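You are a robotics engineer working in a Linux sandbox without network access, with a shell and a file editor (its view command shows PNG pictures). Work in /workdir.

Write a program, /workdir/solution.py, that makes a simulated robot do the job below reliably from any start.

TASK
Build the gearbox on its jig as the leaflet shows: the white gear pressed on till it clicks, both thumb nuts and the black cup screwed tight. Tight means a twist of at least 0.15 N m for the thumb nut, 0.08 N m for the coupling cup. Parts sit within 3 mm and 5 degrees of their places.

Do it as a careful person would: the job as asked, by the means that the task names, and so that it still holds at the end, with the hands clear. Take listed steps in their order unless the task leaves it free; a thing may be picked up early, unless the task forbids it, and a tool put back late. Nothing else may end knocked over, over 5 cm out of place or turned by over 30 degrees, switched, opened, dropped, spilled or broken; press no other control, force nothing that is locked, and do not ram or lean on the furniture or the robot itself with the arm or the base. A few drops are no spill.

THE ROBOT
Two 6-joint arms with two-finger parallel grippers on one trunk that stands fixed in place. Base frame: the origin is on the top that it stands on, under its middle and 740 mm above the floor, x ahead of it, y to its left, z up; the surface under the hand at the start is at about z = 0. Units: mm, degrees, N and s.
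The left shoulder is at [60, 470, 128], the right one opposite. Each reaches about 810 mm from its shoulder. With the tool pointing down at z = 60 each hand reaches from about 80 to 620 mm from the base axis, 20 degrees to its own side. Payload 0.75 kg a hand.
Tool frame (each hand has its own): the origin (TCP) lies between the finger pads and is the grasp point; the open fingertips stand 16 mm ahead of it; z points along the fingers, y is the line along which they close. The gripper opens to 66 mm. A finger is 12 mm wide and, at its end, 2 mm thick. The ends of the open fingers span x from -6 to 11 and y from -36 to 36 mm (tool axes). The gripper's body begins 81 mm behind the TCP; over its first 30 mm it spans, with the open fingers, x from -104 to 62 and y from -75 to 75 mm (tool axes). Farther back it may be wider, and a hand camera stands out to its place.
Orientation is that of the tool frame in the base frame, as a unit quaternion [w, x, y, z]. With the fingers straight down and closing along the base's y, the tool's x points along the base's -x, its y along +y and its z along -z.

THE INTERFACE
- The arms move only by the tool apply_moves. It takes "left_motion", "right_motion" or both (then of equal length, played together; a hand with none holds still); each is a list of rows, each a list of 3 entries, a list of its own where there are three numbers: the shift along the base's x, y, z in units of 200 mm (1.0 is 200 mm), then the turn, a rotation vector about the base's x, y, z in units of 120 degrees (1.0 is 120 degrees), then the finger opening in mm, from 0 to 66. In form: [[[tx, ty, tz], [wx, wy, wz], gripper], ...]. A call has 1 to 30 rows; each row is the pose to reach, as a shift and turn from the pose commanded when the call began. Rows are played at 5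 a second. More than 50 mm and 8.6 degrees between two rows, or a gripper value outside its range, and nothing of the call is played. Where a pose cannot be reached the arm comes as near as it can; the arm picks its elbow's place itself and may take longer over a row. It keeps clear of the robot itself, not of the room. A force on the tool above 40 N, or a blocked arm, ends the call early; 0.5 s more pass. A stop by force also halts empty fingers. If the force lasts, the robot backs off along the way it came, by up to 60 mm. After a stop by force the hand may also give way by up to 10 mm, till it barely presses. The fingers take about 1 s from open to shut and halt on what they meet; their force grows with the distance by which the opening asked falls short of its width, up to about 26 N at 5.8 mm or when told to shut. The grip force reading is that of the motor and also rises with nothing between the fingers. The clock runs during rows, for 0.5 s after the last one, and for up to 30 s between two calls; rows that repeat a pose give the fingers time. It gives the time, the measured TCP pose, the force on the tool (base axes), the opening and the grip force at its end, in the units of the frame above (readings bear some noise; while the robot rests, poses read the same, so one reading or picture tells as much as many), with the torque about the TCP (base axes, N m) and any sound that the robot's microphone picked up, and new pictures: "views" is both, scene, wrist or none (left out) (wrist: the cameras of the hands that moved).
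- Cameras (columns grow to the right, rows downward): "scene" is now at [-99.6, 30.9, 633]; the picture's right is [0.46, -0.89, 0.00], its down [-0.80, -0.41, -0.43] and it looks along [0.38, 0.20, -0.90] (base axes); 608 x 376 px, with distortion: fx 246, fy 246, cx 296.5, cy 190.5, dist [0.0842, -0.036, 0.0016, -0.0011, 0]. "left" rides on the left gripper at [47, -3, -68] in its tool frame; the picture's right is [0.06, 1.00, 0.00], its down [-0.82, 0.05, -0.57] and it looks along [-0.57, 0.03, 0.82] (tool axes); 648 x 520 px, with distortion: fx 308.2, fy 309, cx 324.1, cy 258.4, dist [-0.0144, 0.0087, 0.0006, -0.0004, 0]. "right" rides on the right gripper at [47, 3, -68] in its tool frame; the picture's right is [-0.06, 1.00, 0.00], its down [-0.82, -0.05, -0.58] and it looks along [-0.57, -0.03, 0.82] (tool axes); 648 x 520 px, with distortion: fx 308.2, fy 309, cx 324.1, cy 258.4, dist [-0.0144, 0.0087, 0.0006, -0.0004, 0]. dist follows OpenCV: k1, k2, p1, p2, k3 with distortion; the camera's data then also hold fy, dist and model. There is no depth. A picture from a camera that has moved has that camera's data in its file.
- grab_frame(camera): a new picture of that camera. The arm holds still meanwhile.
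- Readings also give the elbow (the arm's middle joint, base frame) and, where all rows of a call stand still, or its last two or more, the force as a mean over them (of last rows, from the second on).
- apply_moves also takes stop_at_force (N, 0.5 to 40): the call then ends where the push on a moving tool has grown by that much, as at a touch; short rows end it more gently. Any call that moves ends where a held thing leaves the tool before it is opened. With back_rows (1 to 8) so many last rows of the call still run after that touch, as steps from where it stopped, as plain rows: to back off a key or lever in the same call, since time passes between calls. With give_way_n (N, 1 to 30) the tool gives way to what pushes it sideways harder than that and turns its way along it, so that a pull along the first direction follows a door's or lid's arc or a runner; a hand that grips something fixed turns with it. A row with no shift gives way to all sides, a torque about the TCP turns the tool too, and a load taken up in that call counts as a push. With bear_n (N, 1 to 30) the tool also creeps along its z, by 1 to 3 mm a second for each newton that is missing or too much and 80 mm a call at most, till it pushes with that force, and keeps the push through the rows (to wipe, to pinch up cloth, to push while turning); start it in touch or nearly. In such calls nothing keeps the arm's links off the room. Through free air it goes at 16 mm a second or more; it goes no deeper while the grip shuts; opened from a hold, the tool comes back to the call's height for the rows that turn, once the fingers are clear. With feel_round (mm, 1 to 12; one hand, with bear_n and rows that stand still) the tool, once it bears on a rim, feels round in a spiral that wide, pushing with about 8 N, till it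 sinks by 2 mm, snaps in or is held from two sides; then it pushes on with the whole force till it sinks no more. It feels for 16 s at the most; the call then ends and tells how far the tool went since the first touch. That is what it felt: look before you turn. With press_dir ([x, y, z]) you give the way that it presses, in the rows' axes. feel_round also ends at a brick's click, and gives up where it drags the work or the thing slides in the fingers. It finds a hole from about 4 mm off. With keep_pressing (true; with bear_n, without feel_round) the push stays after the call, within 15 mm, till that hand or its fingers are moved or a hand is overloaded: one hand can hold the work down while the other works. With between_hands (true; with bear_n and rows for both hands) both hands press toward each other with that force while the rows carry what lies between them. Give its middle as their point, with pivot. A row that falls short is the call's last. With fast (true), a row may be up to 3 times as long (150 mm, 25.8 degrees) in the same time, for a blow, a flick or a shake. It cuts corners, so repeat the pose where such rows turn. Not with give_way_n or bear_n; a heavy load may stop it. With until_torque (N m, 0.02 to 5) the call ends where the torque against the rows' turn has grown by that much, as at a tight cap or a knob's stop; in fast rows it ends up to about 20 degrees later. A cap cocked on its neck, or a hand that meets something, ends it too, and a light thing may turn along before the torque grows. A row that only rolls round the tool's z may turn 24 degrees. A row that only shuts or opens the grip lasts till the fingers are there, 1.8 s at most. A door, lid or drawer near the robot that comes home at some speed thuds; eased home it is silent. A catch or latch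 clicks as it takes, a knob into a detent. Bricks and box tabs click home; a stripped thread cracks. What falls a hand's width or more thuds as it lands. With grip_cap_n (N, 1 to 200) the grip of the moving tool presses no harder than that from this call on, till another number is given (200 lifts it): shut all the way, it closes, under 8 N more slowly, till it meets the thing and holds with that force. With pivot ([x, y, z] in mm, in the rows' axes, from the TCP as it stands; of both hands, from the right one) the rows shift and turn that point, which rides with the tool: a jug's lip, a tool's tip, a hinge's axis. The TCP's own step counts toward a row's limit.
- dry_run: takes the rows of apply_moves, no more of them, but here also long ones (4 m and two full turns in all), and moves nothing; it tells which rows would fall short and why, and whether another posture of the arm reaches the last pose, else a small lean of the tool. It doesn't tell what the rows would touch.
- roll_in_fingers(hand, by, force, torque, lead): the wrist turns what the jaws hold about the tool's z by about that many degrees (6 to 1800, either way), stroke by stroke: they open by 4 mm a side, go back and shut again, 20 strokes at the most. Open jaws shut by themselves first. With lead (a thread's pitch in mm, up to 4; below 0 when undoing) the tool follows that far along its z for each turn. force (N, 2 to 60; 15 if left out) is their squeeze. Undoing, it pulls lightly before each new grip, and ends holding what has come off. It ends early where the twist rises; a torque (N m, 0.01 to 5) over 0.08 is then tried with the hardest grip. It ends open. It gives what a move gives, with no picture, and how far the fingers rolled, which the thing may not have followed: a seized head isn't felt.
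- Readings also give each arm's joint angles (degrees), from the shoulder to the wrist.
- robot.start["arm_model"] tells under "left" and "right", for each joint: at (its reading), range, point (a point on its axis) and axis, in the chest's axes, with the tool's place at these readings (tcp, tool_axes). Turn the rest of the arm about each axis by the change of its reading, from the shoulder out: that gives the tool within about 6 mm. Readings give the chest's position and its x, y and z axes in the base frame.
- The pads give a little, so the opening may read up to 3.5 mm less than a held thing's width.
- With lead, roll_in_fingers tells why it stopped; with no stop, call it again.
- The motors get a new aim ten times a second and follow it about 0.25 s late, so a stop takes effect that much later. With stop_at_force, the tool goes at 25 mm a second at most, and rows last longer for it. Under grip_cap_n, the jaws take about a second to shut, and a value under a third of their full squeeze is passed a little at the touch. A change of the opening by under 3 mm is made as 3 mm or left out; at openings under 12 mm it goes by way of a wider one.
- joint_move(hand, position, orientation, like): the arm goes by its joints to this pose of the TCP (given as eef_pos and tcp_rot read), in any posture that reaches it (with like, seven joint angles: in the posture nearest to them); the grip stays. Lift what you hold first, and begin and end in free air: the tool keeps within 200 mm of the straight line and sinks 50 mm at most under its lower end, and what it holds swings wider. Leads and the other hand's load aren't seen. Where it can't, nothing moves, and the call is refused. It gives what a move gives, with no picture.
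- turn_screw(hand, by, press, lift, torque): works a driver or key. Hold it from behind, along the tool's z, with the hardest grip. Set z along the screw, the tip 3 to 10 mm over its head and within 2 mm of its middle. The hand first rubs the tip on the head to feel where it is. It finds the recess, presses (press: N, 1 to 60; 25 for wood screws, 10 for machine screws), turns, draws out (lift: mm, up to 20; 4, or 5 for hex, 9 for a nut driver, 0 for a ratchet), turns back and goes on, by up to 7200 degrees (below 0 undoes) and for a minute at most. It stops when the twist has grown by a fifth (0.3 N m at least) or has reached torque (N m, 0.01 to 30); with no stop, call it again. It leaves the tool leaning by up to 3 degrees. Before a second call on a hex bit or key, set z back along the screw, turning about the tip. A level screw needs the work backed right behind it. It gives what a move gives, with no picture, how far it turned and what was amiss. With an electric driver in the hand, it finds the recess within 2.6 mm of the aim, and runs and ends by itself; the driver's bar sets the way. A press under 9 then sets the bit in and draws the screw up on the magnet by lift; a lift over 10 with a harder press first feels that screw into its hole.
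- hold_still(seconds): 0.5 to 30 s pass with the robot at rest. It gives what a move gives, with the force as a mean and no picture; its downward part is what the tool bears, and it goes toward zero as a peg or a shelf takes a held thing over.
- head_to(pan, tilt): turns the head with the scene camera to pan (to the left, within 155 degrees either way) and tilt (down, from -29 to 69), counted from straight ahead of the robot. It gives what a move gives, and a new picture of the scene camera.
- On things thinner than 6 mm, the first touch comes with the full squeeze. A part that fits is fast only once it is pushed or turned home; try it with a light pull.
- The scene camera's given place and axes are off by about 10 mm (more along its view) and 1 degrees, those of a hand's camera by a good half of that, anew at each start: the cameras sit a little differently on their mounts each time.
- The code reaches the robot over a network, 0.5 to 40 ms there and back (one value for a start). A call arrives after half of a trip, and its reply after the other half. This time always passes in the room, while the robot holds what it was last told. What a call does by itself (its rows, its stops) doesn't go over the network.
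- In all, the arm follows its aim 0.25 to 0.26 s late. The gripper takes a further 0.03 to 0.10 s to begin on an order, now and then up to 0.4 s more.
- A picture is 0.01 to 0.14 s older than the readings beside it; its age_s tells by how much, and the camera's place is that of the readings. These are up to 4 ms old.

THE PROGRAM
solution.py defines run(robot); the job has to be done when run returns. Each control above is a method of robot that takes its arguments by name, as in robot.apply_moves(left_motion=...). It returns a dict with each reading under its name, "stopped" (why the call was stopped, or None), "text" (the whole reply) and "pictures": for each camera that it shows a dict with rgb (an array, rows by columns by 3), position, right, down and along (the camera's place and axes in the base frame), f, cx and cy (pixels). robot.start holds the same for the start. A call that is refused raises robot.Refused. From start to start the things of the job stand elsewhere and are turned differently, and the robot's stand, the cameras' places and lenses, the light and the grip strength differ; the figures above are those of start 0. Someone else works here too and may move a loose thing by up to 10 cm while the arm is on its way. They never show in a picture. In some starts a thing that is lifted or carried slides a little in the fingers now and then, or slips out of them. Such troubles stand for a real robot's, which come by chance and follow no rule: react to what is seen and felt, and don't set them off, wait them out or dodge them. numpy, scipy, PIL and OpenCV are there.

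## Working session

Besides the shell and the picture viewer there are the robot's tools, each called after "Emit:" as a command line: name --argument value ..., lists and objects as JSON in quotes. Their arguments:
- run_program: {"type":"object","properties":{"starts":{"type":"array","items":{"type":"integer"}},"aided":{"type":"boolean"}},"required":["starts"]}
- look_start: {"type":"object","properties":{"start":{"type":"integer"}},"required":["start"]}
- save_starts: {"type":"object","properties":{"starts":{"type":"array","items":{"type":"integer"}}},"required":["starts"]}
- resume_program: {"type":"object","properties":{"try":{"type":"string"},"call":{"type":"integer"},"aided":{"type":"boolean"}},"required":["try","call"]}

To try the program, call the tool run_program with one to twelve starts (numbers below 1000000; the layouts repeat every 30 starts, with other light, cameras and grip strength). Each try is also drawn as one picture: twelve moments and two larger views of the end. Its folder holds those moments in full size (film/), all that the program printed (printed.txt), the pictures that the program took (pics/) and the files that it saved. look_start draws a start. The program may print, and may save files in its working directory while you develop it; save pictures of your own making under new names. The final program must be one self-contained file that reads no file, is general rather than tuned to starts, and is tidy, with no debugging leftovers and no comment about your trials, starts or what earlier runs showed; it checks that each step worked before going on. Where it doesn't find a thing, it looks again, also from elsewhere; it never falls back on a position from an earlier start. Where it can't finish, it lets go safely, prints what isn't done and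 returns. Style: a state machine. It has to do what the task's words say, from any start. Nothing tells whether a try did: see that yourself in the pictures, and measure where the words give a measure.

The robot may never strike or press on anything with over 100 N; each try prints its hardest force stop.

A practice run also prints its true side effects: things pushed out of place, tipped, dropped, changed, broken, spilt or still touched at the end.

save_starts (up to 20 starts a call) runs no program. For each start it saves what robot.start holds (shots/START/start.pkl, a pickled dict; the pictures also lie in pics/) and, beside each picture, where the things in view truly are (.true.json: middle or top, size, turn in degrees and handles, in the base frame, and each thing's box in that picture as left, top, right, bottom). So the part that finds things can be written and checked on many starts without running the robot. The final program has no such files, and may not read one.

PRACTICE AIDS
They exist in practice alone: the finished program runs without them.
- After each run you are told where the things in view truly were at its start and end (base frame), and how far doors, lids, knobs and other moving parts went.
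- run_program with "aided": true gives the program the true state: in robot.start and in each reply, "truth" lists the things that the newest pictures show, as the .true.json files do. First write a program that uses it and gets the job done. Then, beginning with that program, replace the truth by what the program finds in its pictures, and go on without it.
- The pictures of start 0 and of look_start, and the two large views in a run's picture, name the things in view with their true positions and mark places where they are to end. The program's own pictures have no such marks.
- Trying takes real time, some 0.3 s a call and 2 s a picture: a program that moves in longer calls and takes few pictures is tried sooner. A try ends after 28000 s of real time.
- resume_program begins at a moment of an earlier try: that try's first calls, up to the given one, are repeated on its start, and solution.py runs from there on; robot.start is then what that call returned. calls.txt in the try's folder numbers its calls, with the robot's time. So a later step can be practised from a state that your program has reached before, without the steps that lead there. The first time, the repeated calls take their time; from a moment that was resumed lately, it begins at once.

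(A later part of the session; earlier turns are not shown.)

View /workdir/v/a.png

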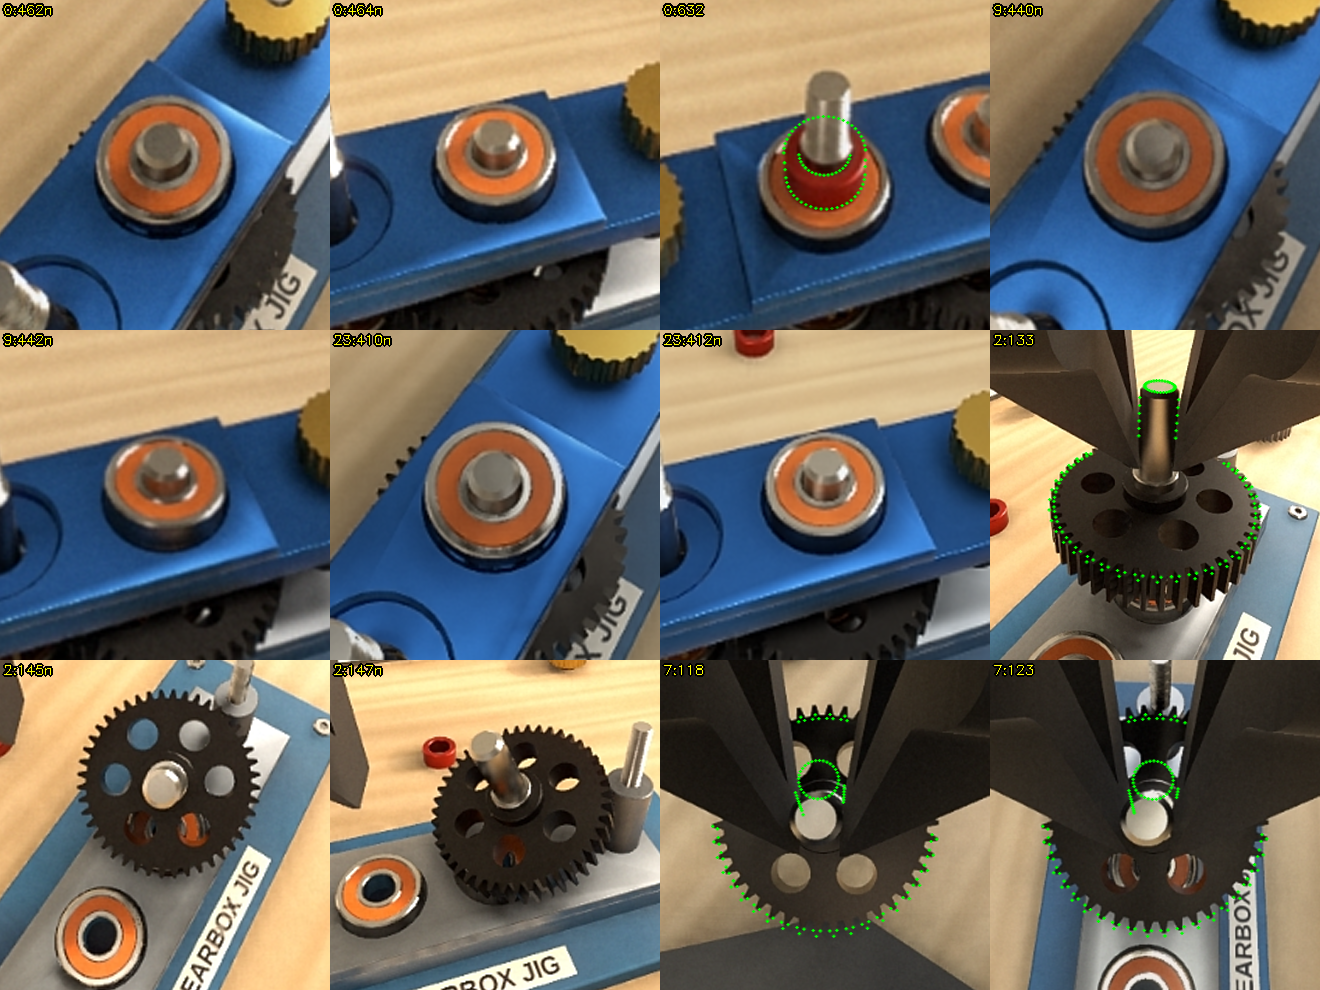

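```bash
cd /workdir && wc -l src/* && cat src/10_geometry.py src/20_vision.py
```

```text
  122 src/10_geometry.py
  265 src/20_vision.py
   55 src/30_jig.py
  140 src/35_parts.py
   80 src/37_find.py
  273 src/40_arm.py
   97 src/50_plan.py
  520 src/60_job.py
 1552 total
from collections import Counter

import cv2
import numpy as np
from scipy.spatial import ConvexHull
from scipy.spatial.transform import Rotation


# ---------------------------------------------------------------- geometry

UP = np.array([0.0, 0.0, 1.0])
inverse = np.linalg.inv
norm = np.linalg.norm


def turn(vector):
    """Rotation matrix of a rotation vector in degrees."""
    return cv2.Rodrigues(np.radians(np.asarray(vector, float)))[0]


def turn_vector(matrix):
    return Rotation.from_matrix(matrix).as_rotvec(degrees=True)


def pose(position=(0, 0, 0), rotation=None):
    frame = np.eye(4)
    frame[:3, 3] = position
    if rotation is not None:
        frame[:3, :3] = rotation
    return frame


def flat_pose(x, y, yaw=0.0, z=0.0):
    return pose((x, y, z), turn(yaw * UP))


def apply(frame, points):
    return np.asarray(points, float) @ frame[:3, :3].T + frame[:3, 3]


def shifted(frame, by):
    return pose(by) @ frame


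def gap_between(start, end):
    """The shift and the turn from one pose to another."""
    return np.r_[end[:3, 3] - start[:3, 3], turn_vector(end[:3, :3] @ start[:3, :3].T)]


def unit(vector):
    return vector / max(norm(vector), 1e-9)


def wrap(angle):
    return (angle + 180) % 360 - 180


def heading(vector):
    return np.degrees(np.arctan2(vector[1], vector[0]))


def direction(angle):
    return np.array([np.cos(np.radians(angle)), np.sin(np.radians(angle)), 0.0])


def swing(start, end):
    """Rotation vector of the shortest turn from one direction to another."""
    axis = np.cross(start, end)
    return unit(axis) * np.degrees(np.arctan2(norm(axis), np.dot(start, end)))


def tilt_of(frame):
    return norm(swing(UP, frame[:3, 2]))


def pointing_down(yaw, lean=(0, 0, 0)):
    """Tool axes with the camera looking toward yaw, leaned by a rotation vector."""
    return turn(lean) @ turn(yaw * UP) @ np.diag([-1.0, 1.0, -1.0])


def lean_toward(bearing, angle):
    """The lean that swings the fingertips toward a bearing."""
    return -angle * direction(bearing + 90)


def grid(*axes):
    return np.stack(np.meshgrid(*axes, indexing="ij"), -1).reshape(-1, len(axes)).astype(float)


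def jacobian(function, x, step=1e-3):
    base = function(x)
    return base, np.stack([(function(x + step * e) - base) / step for e in np.eye(len(x))], -1)


class Solid:
    """A convex body, kept as its corners and its bounding planes."""

    def __init__(self, corners):
        self.corners = np.asarray(corners, float)
        self.planes = np.unique(ConvexHull(self.corners).equations.round(5), axis=0)

    def distance(self, points):
        """How far each point is outside, at least."""
        return (points @ self.planes[:, :3].T + self.planes[:, 3]).max(1)

    def hides(self, points, eye):
        """Which points have this body between them and the eye."""
        start = points @ self.planes[:, :3].T + self.planes[:, 3]
        slope = eye @ self.planes[:, :3].T + self.planes[:, 3] - start
        crossing = -start / np.where(abs(slope) < 1e-9, 1e-9, slope)
        enter = np.where(slope < 0, crossing, 0).max(1).clip(0)
        leave = np.where(slope >= 0, crossing, 1).min(1).clip(None, 1)
        return (leave - enter) * norm(eye - points, axis=1) > 0.5


def box(x, y, z):
    return Solid(grid(x, y, z))


def cylinder(radius, bottom, top, at=(0, 0)):
    rim = [np.add(at, radius * direction(a)[:2]) for a in range(0, 360, 20)]
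    return Solid([(*p, z) for p in rim for z in (bottom, top)])
# ---------------------------------------------------------------- pictures and outlines
# An outline is an array with a row for each sample: point, tangent and contrast.
# Seen from the camera, the inside lies to the left of the tangent.

ANY, DARK, LIGHT, BLUE, NOT_BLUE, RED, NOT_RED, YELLOW, GREY, DULL = range(10)
CONTRASTS = np.array([
    [0, 0, 0], [0.5, 0.5, 0.3], [-0.5, -0.5, -0.3], [1.2, 0, -0.8], [-1.2, 0, 0.8],
    [-1.3, 1.3, 0], [1.3, -1.3, 0], [-0.4, -0.4, 1.5], [1.2, 0, -1.2], [1.2, -0.3, -0.3],
], np.float32)
FAINTEST_EDGE = 7.0
TIP = 15.5
PAD_X = 3.0


def samples(points, tangents, contrast):
    return np.column_stack([points, np.broadcast_to(tangents, np.shape(points)),
                            np.full(len(points), contrast)])


def line(start, end, contrast, count):
    start, end = np.asarray(start, float), np.asarray(end, float)
    share = (np.arange(count)[:, None] + 1) / (count + 1)
    return samples(start + share * (end - start), unit(end - start), contrast)


def ring(radius, z, contrast, count, at=(0, 0)):
    angle = np.arange(count) * 2 * np.pi / count
    cos, sin = np.cos(angle), np.sin(angle)
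    points = np.column_stack([at[0] + radius * cos, at[1] + radius * sin, np.full(count, z)])
    return samples(points, np.column_stack([-sin, cos, 0 * cos]), contrast)


def rectangle(x, y, z, contrast, spacing):
    corners = np.array([(x[0], y[0], z), (x[1], y[0], z), (x[1], y[1], z), (x[0], y[1], z)])
    return np.vstack([line(a, b, contrast, max(2, int(norm(b - a) / spacing)))
                      for a, b in zip(corners, np.roll(corners, -1, 0))])


def facing(outline, eye):
    """Which samples of a level outline top a wall that the eye can see."""
    return ((eye - outline[:, :3]) * np.cross(outline[:, 3:6], UP)).sum(1) > 0


def either_side(outline, eye):
    """A level outline, run the other way round where the eye is under it."""
    outline = outline.copy()
    outline[outline[:, 2] > eye[2], 3:6] *= -1
    return outline


def silhouette(top, bottom, eye):
    """The outer edge of a prism's two ends, from the outline of its top."""
    wall, foot = facing(top, eye), top.copy()
    foot[:, 2] = bottom
    return either_side(np.vstack([top[wall != (eye[2] > top[:, 2])], foot[wall != (eye[2] < bottom)]]), eye)


def end_face(top, bottom, eye):
    """The marks on whichever end is turned to the eye."""
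    slant = 0.2 * norm(eye[:2])
    return either_side(np.vstack([top[eye[2] > top[:, 2] + slant], bottom[eye[2] < bottom[:, 2] - slant]]), eye)


def both_ends(top, bottom, eye):
    foot = top.copy()
    foot[:, 2] = bottom
    return end_face(top, foot, eye)


def flanks(radius, bottom, top, contrast, count, eye, at=(0, 0)):
    """The two sides of an upright cylinder."""
    toward = eye[:2] - at
    if norm(toward) < 1.5 * radius:
        return np.zeros((0, 7))
    half = np.degrees(np.arccos(radius / norm(toward)))
    right, left = (at + radius * direction(heading(toward) + s * half)[:2] for s in (1, -1))
    return np.vstack([line((*right, bottom), (*right, top), contrast, count),
                      line((*left, top), (*left, bottom), contrast, count)])


def drum(radius, bottom, top, contrast, count, eye, at=(0, 0)):
    return np.vstack([silhouette(ring(radius, top, contrast, count, at), bottom, eye),
                      flanks(radius, bottom, top, contrast, int((top - bottom) / 3), eye, at)])


def finger_outline(gap):
    corners = np.array([(14.2, 12.7, -10), (9.2, 1.95, 15), (9.2, 0, 15), (-0.7, 0, 15.1),
                        (-16.9, 4.5, -29.9)]) + (0, gap / 2, 0)
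    edges = []
    for side in (-1, 1):
        for first, count in ((0, 14), (2, 5), (3, 14)):
            ends = corners[first:first + 2] * (1, side, 1)
            edges.append(line(*ends[::side], DARK, count))
    return np.vstack(edges)


def finger_solids(gap):
    blade = np.vstack([grid((-1.2, 9.9), (-0.2, 2.6), (15.6,)), grid((-29, 25), (6, 36), (-60,))])
    root = grid((-28, 30), (2.5, 50), (-60, -44))
    return [Solid((corners + (0, gap / 2, 0)) * (1, side, 1))
            for corners in (blade, root) for side in (-1, 1)]


class View:
    """A hand camera's picture with the joint angles at which it was taken."""

    def __init__(self, arm, picture, joints, gap):
        self.arm, self.picture, self.joints, self.gap = arm, picture, joints, gap
        self.rgb, self.correction = picture["rgb"], np.eye(4)
        self.size = np.array(self.rgb.shape[1::-1])
        self.focal = np.array([picture["f"], picture.get("fy", picture["f"])])
        self.centre = np.array([picture["cx"], picture["cy"]]) - 0.5
        self.distortion = np.asarray(picture.get("dist", np.zeros(5)), float)
        self.fingers = finger_solids(gap)

    @property
    def tool(self):
        return self.correction @ self.arm.tool_at(self.joints)

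    @property
    def camera(self):
        return self.tool @ self.arm.mount

    def pixels(self, points):
        """Projects points that are given in the camera's frame."""
        flat = (points[..., :2] / points[..., 2:].clip(1e-3)).clip(-3, 3)
        x, y = flat[..., 0], flat[..., 1]
        k1, k2, p1, p2 = self.distortion[:4]
        r = x * x + y * y
        gain = 1 + k1 * r + k2 * r * r
        return self.centre + self.focal * np.stack(
            [x * gain + 2 * p1 * x * y + p2 * (r + 2 * x * x),
             y * gain + p1 * (r + 2 * y * y) + 2 * p2 * x * y], -1)

    def project(self, points):
        return self.pixels(apply(inverse(self.camera), points))

    def on_plane(self, pixels, z):
        """Where the rays of these pixels meet the level z."""
        flat = (np.reshape(pixels, (-1, 1, 2)) - self.centre) / self.focal
        flat = cv2.undistortPoints(flat, np.eye(3), self.distortion).reshape(-1, 2)
        camera = self.camera
        rays = np.column_stack([flat, np.ones(len(flat))]) @ camera[:3, :3].T
        return camera[:3, 3] + rays * (z - camera[2, 3]) / rays[:, 2:].clip(None, -1e-3)

    def sees(self, points, bodies=()):
        """Which points are in the picture and not behind the fingers or a (pose, solids) body."""
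        pixels, eye = self.project(points), self.camera[:3, 3]
        seen = ((pixels > 3) & (pixels < self.size - 4)).all(1)
        for frame, solids in [(self.tool, self.fingers), *bodies]:
            back = inverse(frame)
            for solid in solids:
                seen &= ~solid.hides(apply(back, points), apply(back, eye))
        return seen

    def colours(self, pixels):
        """The colours at a two-dimensional array of pixel positions."""
        pixels = pixels.astype(np.float32)
        return cv2.remap(self.rgb, pixels[..., 0], pixels[..., 1], cv2.INTER_CUBIC,
                         borderMode=cv2.BORDER_REPLICATE).astype(np.float32)


def edge_strength(change, contrast):
    """How well each outward change of colour (sample, place, rgb) suits its sample."""
    contrast = contrast.astype(int)
    signed = np.einsum("spc,sc->sp", change, CONTRASTS[contrast])
    return np.where(contrast[:, None] == ANY, 0.7 * norm(change, axis=2), signed)


def trace(view, outline, frame):
    """Pixels and outward normals of an outline whose frame is given in the camera's."""
    pixels = view.pixels(apply(frame, outline[:, :3]))
    along = view.pixels(apply(frame, outline[:, :3] + 0.1 * outline[:, 3:6])) - pixels
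    along /= norm(along, axis=1)[:, None].clip(1e-9)
    return pixels, along[:, ::-1] * (-1, 1)


def edges_near(view, pixels, normals, contrast, reach):
    """Offsets along the normals and strengths of the edges near each sample."""
    steps = np.arange(-reach - 1, reach + 1.01, 0.5)
    across = pixels[:, None] + steps[None, :, None] * normals[:, None]
    along = (normals[:, ::-1] * (-1, 1))[:, None]
    profile = sum(view.colours(across + side * along) for side in (-1, 0, 1)) / 3
    strength = edge_strength(profile[:, 2:] - profile[:, :-2], contrast)
    before, here, after = strength[:, :-2], strength[:, 1:-1], strength[:, 2:]
    peak = (here >= before) & (here > after) & (here > FAINTEST_EDGE)
    bend = (before - 2 * here + after).clip(None, -1e-6)
    return steps[2:-2] + (0.25 * (before - after) / bend).clip(-0.5, 0.5), here * peak


class Fit:
    """Fits the parameters x of place(x), a pose, so that an outline lies on the edges in the views.

    outline_for(eye) gives the outline, spread the expected size of each parameter,
    and trials a set of parameters to begin the search from. Support is the share of the
    visible outline that was found, and share the part of the outline that is visible.
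    """

    def __init__(self, views, outline_for, place, spread, reaches, trials=None, solids=(), bodies=()):
        self.views, self.outline_for, self.place = views, outline_for, place
        self.solids, self.bodies = solids, bodies
        self.prior = np.diag(1 / np.square(np.asarray(spread, float)))
        self.x = np.zeros(len(spread))
        self.support, self.share = 0.0, 0.0
        if trials is not None:
            self.search(np.pad(trials, ((0, 0), (0, len(spread) - trials.shape[1]))))
        for reach in reaches:
            self.refine(reach)
        self.pose = place(self.x)

    def linearised(self):
        """For each view the visible samples, their pixels, normals and motion with each parameter."""
        frame, slopes = jacobian(self.place, self.x)
        sights, shares = [], []
        for view in self.views:
            to_camera = inverse(view.camera)
            outline = self.outline_for(inverse(to_camera @ frame)[:3, 3])
            seen = view.sees(apply(frame, outline[:, :3]), [(frame, self.solids), *self.bodies])
            shares.append(seen.sum() / max(len(seen), 1))
            if seen.sum() >= 8:
                pixels, normals = trace(view, outline[seen], to_camera @ frame)
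                motion = [view.pixels(apply(to_camera @ (frame + 1e-3 * slope), outline[seen, :3])) - pixels
                          for slope in np.moveaxis(slopes, 2, 0)]
                sights.append((view, outline[seen], pixels, normals, 1e3 * np.stack(motion, -1)))
        self.share = np.mean(shares)
        return sights

    def search(self, trials):
        scores = [np.zeros((1, len(trials)))]
        for view, outline, pixels, normals, motion in self.linearised():
            places, step = pixels[:, None] + np.swapaxes(motion @ trials.T, 1, 2), 1.3 * normals[:, None]
            change = view.colours(places + step) - view.colours(places - step)
            scores.append(np.tanh(edge_strength(change, outline[:, 6]) / 50))
        score = np.vstack(scores).mean(0) - 0.004 * (trials @ self.prior * trials).sum(1)
        self.x = trials[np.argmax(score)].copy()

    def refine(self, reach):
        sights = [(outline, pixels, normals, motion, *edges_near(view, pixels, normals, outline[:, 6], reach))
                  for view, outline, pixels, normals, motion in self.linearised()]
        if not sights:
            self.support = 0.0
            return
        outline, pixels, normals, motion, offsets, strength = map(np.concatenate, zip(*sights))
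        slopes = np.einsum("sck,sc->sk", motion, normals)
        rows, step = np.arange(len(outline)), np.zeros(len(self.x))
        for width in reach * np.array([0.8, 0.6, 0.45, 0.35, 0.3]):
            misses = offsets - (slopes @ step)[:, None]
            best = np.argmax(strength / (1 + (misses / (2 * width)) ** 2), axis=1)
            found, miss = offsets[rows, best], misses[rows, best]
            weight = 3 * np.tanh(strength[rows, best] / 25) / (1 + (miss / width) ** 2) ** 2
            certainty = slopes.T @ (slopes * weight[:, None]) + self.prior
            step = np.linalg.solve(certainty, slopes.T @ (weight * found) - self.prior @ self.x)
        self.x = self.x + step
        hits = (strength[rows, best] > 0) & (abs(found - slopes @ step) < 0.9)
        self.support = hits.sum() / max(len(hits), 40)
        self.matches = [a[hits] for a in (outline[:, :3], pixels + found[:, None] * normals, normals)]
        self.outline, self.hits, self.error, self.view = outline, hits, np.sqrt(np.diag(inverse(certainty))), self.views[0]  #DBG


def nudged(frame):
    """place(x) for a shift along the base's axes and a turn about the frame's origin."""
    def place(x):
        x = np.pad(x, (0, 6 - len(x)))
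        return pose(frame[:3, 3] + x[:3], turn(x[3:]) @ frame[:3, :3])
    return place
```

```bash
cd /workdir && cat src/30_jig.py src/35_parts.py src/37_find.py
```

```text
# ---------------------------------------------------------------- the jig
# Its frame lies on the bench under the plate's middle, with the label toward -x.

PLATE_TOP, BASE_TOP, POCKET_FLOOR, SHOULDER_TOP, POST_TOP = 8.0, 19.9, 16.0, 45.9, 68.3
INPUT_Y, OUTPUT_Y = 21.5, -16.2
POSTS_Y = (62.3, -60.55)
JIG_SOLIDS = [box((-38, 38), (-96, 96), (0, PLATE_TOP)),
              box((-20.8, 20.8), (-71.4, 73), (0, BASE_TOP)),
              *(cylinder(7.5, 0, SHOULDER_TOP, (0, y)) for y in POSTS_Y),
              *(cylinder(3.0, 0, POST_TOP, (0, y)) for y in POSTS_Y)]


def jig_outline(eye):
    parts = [silhouette(rectangle((-38, 38), (-96, 96), PLATE_TOP, BLUE, 5), 0, eye),
             rectangle((-34.74, -25.52), (-30.3, 30.2), PLATE_TOP, LIGHT, 3),
             rectangle((-20.8, 20.8), (-71.4, 73), BASE_TOP, ANY, 5)]
    for y in (INPUT_Y, OUTPUT_Y):
        parts.append(ring(13.9, BASE_TOP, ANY, 24, (0, y)))
    for y in POSTS_Y:
        parts += [ring(2.62, POST_TOP, ANY, 10, (0, y)), ring(7.4, SHOULDER_TOP, ANY, 16, (0, y)),
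                  flanks(7.45, BASE_TOP, SHOULDER_TOP, ANY, 4, eye, (0, y))]
    for corner in grid((-30.15, 30.15), (-88.37, 88.37)):
        parts.append(ring(3.48, 9.7, NOT_BLUE, 8, corner))
    return np.vstack(parts)


def blobs(mask, smallest):
    """The convex hulls of a mask's larger patches."""
    contours = cv2.findContours(mask.astype(np.uint8), cv2.RETR_EXTERNAL, cv2.CHAIN_APPROX_SIMPLE)[0]
    return [cv2.convexHull(c)[:, 0] for c in contours if cv2.contourArea(c) > smallest]


def blue_rectangles(view, z):
    """Middle, length, width and heading of each blue patch, taken to lie at the level z."""
    rgb = cv2.GaussianBlur(view.rgb, (0, 0), 1).astype(np.float32)
    blue = rgb[..., 2] - rgb[..., 0] > 0.06 * (rgb[..., 2] + rgb[..., 0]) + 3
    for hull in blobs(cv2.morphologyEx(blue.astype(np.uint8), cv2.MORPH_CLOSE, np.ones((5, 5))), 200):
        middle, (a, b), angle = cv2.minAreaRect(view.on_plane(hull, z)[:, :2].astype(np.float32))
        yield np.array(middle), max(a, b), min(a, b), angle + (0 if a > b else 90)


def fit_jig(view, guess, slack):
    """Fits the jig's whole pose, starting up to slack mm from the guess."""
    span = np.arange(-slack, slack + 0.1, 1.0)
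    return Fit([view], jig_outline, nudged(guess), [slack, slack, slack] + [slack / 5] * 3,
               (9, 6, 4, 2.5, 1.5, 1.5), grid(span, span, (-slack / 2, 0, slack / 2)), JIG_SOLIDS)


def find_jig(views):
    """The best fit of the jig in any of these views, or None."""
    fits = [fit_jig(view, flat_pose(*middle, angle + quarter), 12)
            for view in views for middle, length, width, angle in blue_rectangles(view, PLATE_TOP)
            if 160 < length < 235 and 58 < width < 110 for quarter in (90, -90)]
    fits = [fit for fit in fits if fit.support > 0.55 and fit.share > 0.5]
    return max(fits, key=lambda fit: fit.support * np.sqrt(fit.share), default=None)
# ---------------------------------------------------------------- the parts
# A part's frame lies under its middle. The bridge's y runs toward its shorter end.

BRIDGE_POCKETS_Y, BRIDGE_HOLE_Y, BRIDGE_BLOCK_Y = (20.6, -17.05), 61.4, (-36.1, 39.6)


def teeth(count, module, z, contrast):
    """The tips and flanks of a spur gear's teeth."""
    pitch = count * module / 2
    tooth = np.array([(pitch + module, 0, z, 0, 1, 0, contrast),
                      (pitch, -0.68 * module, z, 0.94, 0.34, 0, contrast),
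                      (pitch, 0.68 * module, z, -0.94, 0.34, 0, contrast)])
    spins = [turn(UP * 360 * k / count) for k in range(count)]
    return np.vstack([samples(tooth[:, :3] @ s.T, tooth[:, 3:6] @ s.T, contrast) for s in spins])


def bearing_outline(eye):
    return both_ends(np.vstack([ring(10.9, 8, RED, 48), ring(6.9, 8, NOT_RED, 32)]), 0, eye)


def spacer_outline(eye):
    bore = ring(5.05, 8, DULL, 40)
    return np.vstack([drum(7.95, 1, 8, RED, 48, eye), both_ends(bore[facing(bore, eye)], 0, eye)])


def nut_outline(eye):
    neck = np.vstack([ring(3.15, 0, DARK, 16), ring(6, 0, ANY, 24)])
    return np.vstack([drum(11.8, 3, 13, YELLOW, 48, eye), end_face(ring(3.15, 13, DARK, 24), neck, eye)])


def gear_outline(eye):
    holes = [ring(2.4, 9, DARK, 10, 13.1 * direction(a)[:2]) for a in range(0, 360, 45)]
    return both_ends(np.vstack([ring(4.95, 9, DARK, 24), *holes]), 0, eye)


def cup_outline(eye):
    return np.vstack([drum(9.8, 0, 28, DARK, 48, eye), end_face(ring(6.6, 28, DARK, 24), ring(4.2, 0, DARK, 24), eye)])


def input_shaft_outline(eye):
    parts = [both_ends(teeth(16, 1.25, 26, ANY), 12, eye), flanks(4.15, 61, 75, GREY, 8, eye),
             end_face(ring(3.5, 76, ANY, 24), ring(3.7, 0, ANY, 24), eye)]
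    if norm(eye[:2]) > abs(eye[2]):
        parts += [flanks(11.1, 12, 26, ANY, 8, eye), flanks(4.8, 32, 60, ANY, 12, eye)]
    return np.vstack(parts)


def output_shaft_outline(eye):
    rim = both_ends(teeth(44, 1.25, 24.5, DARK), 14, eye) if norm(eye) < 230 else drum(27.8, 14, 24.5, DARK, 80, eye)
    return np.vstack([rim, end_face(ring(3.7, 57, ANY, 32), ring(3.7, 0, ANY, 32), eye),
                      flanks(4.8, 32, 56, ANY, 10, eye)])


def bridge_outline(eye):
    rim = rectangle((-18.9, 18.9), (-72, 72), 8, BLUE, 4)
    rim[(rim[:, 1] > BRIDGE_BLOCK_Y[0]) & (rim[:, 1] < BRIDGE_BLOCK_Y[1]), 2] = 12
    parts = [silhouette(rim, 0, eye)]
    parts += [line((-19, y, 12), (19, y, 12), ANY, 8) for y in BRIDGE_BLOCK_Y]
    parts += [ring(3.15, 8, DARK, 16, (0, y)) for y in (BRIDGE_HOLE_Y, -BRIDGE_HOLE_Y)]
    for y in BRIDGE_POCKETS_Y:
        parts += [ring(6.25, 8, ANY, 20, (0, y)), ring(13.7, 12, ANY, 24, (0, y))]
    return np.vstack(parts)


class Kind:
    """What is known of a kind of part.

    The fingers close to its width, with their tips at the height tips_at, and lean against its
    axis by no more than slant when they fit it. Its look repeats with each period of spin.
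    At the height middle, the first radius of each pair has more of its tint than the second.
    Besides upright, it can lie at the tilts in rests.
    """

    def __init__(self, name, outline, solids, width, tips_at, middle, tint, radii,
                 period=0, rests=(), slant=12):
        self.name, self.outline, self.solids, self.width, self.tips_at = name, outline, solids, width, tips_at
        self.middle, self.tint, self.radii = middle, np.float32(tint), radii
        self.period, self.rests, self.slant = period, rests, slant
        self.corners = np.vstack([solid.corners for solid in solids])
        self.radius, self.height = norm(self.corners[:, :2], axis=1).max(), self.corners[:, 2].max()

    def resting(self, spot, yaw=0.0, tilt=0.0, floor=0.0):
        """Its pose when it lies on a floor with its middle over the spot."""
        rotation = turn(yaw * UP) @ turn((0, tilt, 0))
        foot = spot[:2] - self.middle * rotation[:2, 2]
        return pose((*foot, floor - (self.corners @ rotation[2]).min()), rotation)


BEARING = Kind("bearing", bearing_outline, [cylinder(13, 0, 7.8)],
               width=25.5, tips_at=2.5, middle=7, tint=(6, -6, 0), radii=[(9, 14), (9, 4)])
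SPACER = Kind("spacer", spacer_outline, [cylinder(7.8, 0, 7.8)],
              width=15.5, tips_at=2.5, middle=5, tint=(2, -2, 0), radii=[(5, 14)], rests=[90])
NUT = Kind("thumb nut", nut_outline, [cylinder(11.3, 3.2, 12.8), cylinder(5.8, 0, 12)],
           width=23, tips_at=3, middle=10, tint=(-2, 6, -4), radii=[(7, 18)], rests=[180, 90])
GEAR = Kind("white gear", gear_outline, [cylinder(20.5, 0, 8.8)],
            width=41, tips_at=2.5, middle=9, tint=(-2, 0, 5), radii=[(8, 26), (17, 26), (8, 0)], period=45)
CUP = Kind("cup", cup_outline, [cylinder(9.5, 0, 27.8)],
           width=19, tips_at=14, middle=14, tint=(-1.2, 0, 0), radii=[(4, 22)], rests=[90, 180])
INPUT_SHAFT = Kind("input shaft", input_shaft_outline,
                   [cylinder(9.5, 12.2, 25.8), cylinder(4.6, 0, 60), cylinder(3.4, 0, 75.8)],
                   width=9, tips_at=42, middle=24, tint=(-2, 6, -4), radii=[(7, 17)],
                   period=22.5, rests=[96], slant=60)
OUTPUT_SHAFT = Kind("output shaft", output_shaft_outline, [cylinder(26.5, 14.2, 23.8), cylinder(4.6, 0, 55.8)],
                    width=9, tips_at=35, middle=20, tint=(-1.2, 0, 0), radii=[(15, 38)],
                    period=360 / 44, rests=[33, 124], slant=35)
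BRIDGE = Kind("bridge", bridge_outline, [box((-18.5, 18.5), (-71.5, 71.5), (0, 7.8))],
              width=38, tips_at=2.5, middle=8, tint=(-1, 0, 1), radii=[(12, 80)], period=360)


class Part:
    def __init__(self, kind, frame, support=1.0):
        self.kind, self.pose, self.support = kind, frame, support

    @property
    def spot(self):
        return apply(self.pose, self.kind.middle * UP)

    @property
    def body(self):
        return self.pose, self.kind.solids


def spun(frame, about):
    """place(x) for a shift and a turn in the frame about, and a spin round the part's own axis."""
    within = inverse(about) @ frame
    return lambda x: about @ pose(x[:3], turn(x[3:6])) @ within @ flat_pose(0, 0, x[6])


def fit_part(views, kind, guess, shift, lean=(0.1, 0.1, 0.1), about=None, bodies=()):
    """Fits a part that may be shifted and turned by about so much from the guess."""
    about = pose(apply(guess, kind.middle * UP)) if about is None else about
    step = norm(views[0].camera[:3, 3] - about[:3, 3]) / 170
    spans = [np.linspace(-s, s, 2 * int(s / size + 0.5) + 1) if s > size / 2 else [0]
             for s, size in zip((*shift, *lean), (step, step, 7, 12, 12, 12 - kind.radius / 7))]
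    toothed = 0 < kind.period < 360
    trials = grid(*spans, (-3, -1.5, 0, 1.5, 3) if toothed else [0])
    fits = [Fit(views, kind.outline, spun(guess @ flat_pose(0, 0, spin), about), [*shift, *lean, 10 if toothed else 0.1],
                (4, 3, 2, 1.5), trials, kind.solids, bodies)
            for spin in (np.arange(0, kind.period - 1, 7.5) if toothed else [0])]
    return max(fits, key=lambda fit: fit.support)
# ---------------------------------------------------------------- finding the parts

LIKELY, SURE = 0.5, 0.7
STAND_FLOOR = 5.0


def tint_map(kind, views, xs, ys):
    """The bench from above in a kind's tint: the median of all views that see each point."""
    points = grid(xs, ys, [kind.middle]).reshape(len(xs), len(ys), 3)
    few = points[2::5, 2::5]
    layers = []
    for view in views:
        seen = view.sees(few.reshape(-1, 3)).reshape(few.shape[:2]) & (norm(few - view.camera[:3, 3], axis=2) < 560)
        seen = cv2.resize(seen.astype(np.float32), (len(ys), len(xs))) > 0.99
        layers.append(np.ma.array(np.log(view.colours(view.project(points)) + 12) @ kind.tint, mask=~seen))
    return np.ma.median(np.ma.stack(layers), axis=0).filled(np.nan).astype(np.float32)


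def likely_spots(kind, views, area):
    """The spots within an area whose tint looks most like this kind."""
    xs, ys = (np.arange(*span, 2.0) for span in area)
    tint = tint_map(kind, views, xs, ys)

    def beside(offset):
        return cv2.warpAffine(tint, pose(offset / 2)[:2, [0, 1, 3]], tint.shape[::-1], borderMode=cv2.BORDER_REPLICATE)
    score = np.mean([np.nan_to_num(np.tanh(beside(on * direction(a)) - beside(off * direction(a))))
                     for on, off in kind.radii for a in np.arange(0, 360, 22.5)], axis=0)
    peaks = np.argwhere((score == cv2.dilate(score, np.ones((13, 13)))) & (score > 0.2))
    return [np.array([xs[i], ys[j], kind.middle]) for i, j in sorted(peaks, key=lambda p: -score[tuple(p)])[:12]]


def confirm(kind, guesses, views, bodies):
    """The part that best fits one of these poses, with its mean support in the nearest views."""
    spot = apply(guesses[0], kind.middle * UP)
    around = spot + grid((-8, 8), (-8, 8), [0])
    views = sorted((v for v in views if v.sees(around, bodies).all()), key=lambda v: norm(v.camera[:3, 3] - spot))[:4]
    lean = (0.1, 0.1, 10 if len(guesses) > 1 else 3 if kind is BRIDGE else 0.1)
    fits = [fit_part([view], kind, guess, (12, 12, 0.5), lean, bodies=bodies) for view in views[:2] for guess in guesses]
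    best = max(fits, key=lambda fit: fit.support, default=None)
    if best is None:
        return Part(kind, guesses[0], 0.0)
    fits = [fit_part([view], kind, best.pose, (2.5, 2.5, 1), np.divide(lean, 2), bodies=bodies) for view in views]
    return Part(kind, best.pose, np.mean([fit.support for fit in fits]))


def bridge_guesses(views, area):
    """Both ways round on each blue patch of about the bridge's size."""
    found = []
    for view in views:
        for middle, length, width, angle in blue_rectangles(view, 6):
            if (125 < length < 175 and 30 < width < 65 and inside(area, middle)
                    and all(norm(middle - guesses[0][:2, 3]) > 6 for guesses in found)):
                found.append([flat_pose(*middle, angle + quarter) for quarter in (90, -90)])
    return found


def inside(area, spot):
    return all(low < value < high for (low, high), value in zip(area, spot))


def find_parts(kind, count, views, area, bodies, known):
    """Up to count parts of a kind in or next to an area, other than the known ones."""
    def surest(parts):
        kept = []
        for part in sorted(parts, key=lambda part: -part.support):
            if part.support > LIKELY and all(norm((part.spot - other.spot)[:2]) > 15 for other in kept + known):
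                kept.append(part)
        return kept[:count]

    area = [(low - 20, high + 20) for low, high in area]
    if kind is BRIDGE:
        return surest(confirm(kind, [guess], views, bodies) for guesses in bridge_guesses(views, area) for guess in guesses)
    spots = likely_spots(kind, views, area)
    parts = [confirm(kind, [kind.resting(spot, floor=floor)], views, bodies)
             for spot in spots for floor in ([STAND_FLOOR, 0] if kind is INPUT_SHAFT else [0])]
    for tilt in kind.rests:
        if sum(part.support > SURE for part in surest(parts)) < count:
            yaws = range(0, 360, 20) if tilt < 180 else [0]
            parts += [confirm(kind, [kind.resting(spot, yaw, tilt) for yaw in yaws], views, bodies) for spot in spots[:5]]
    return surest(parts)
```

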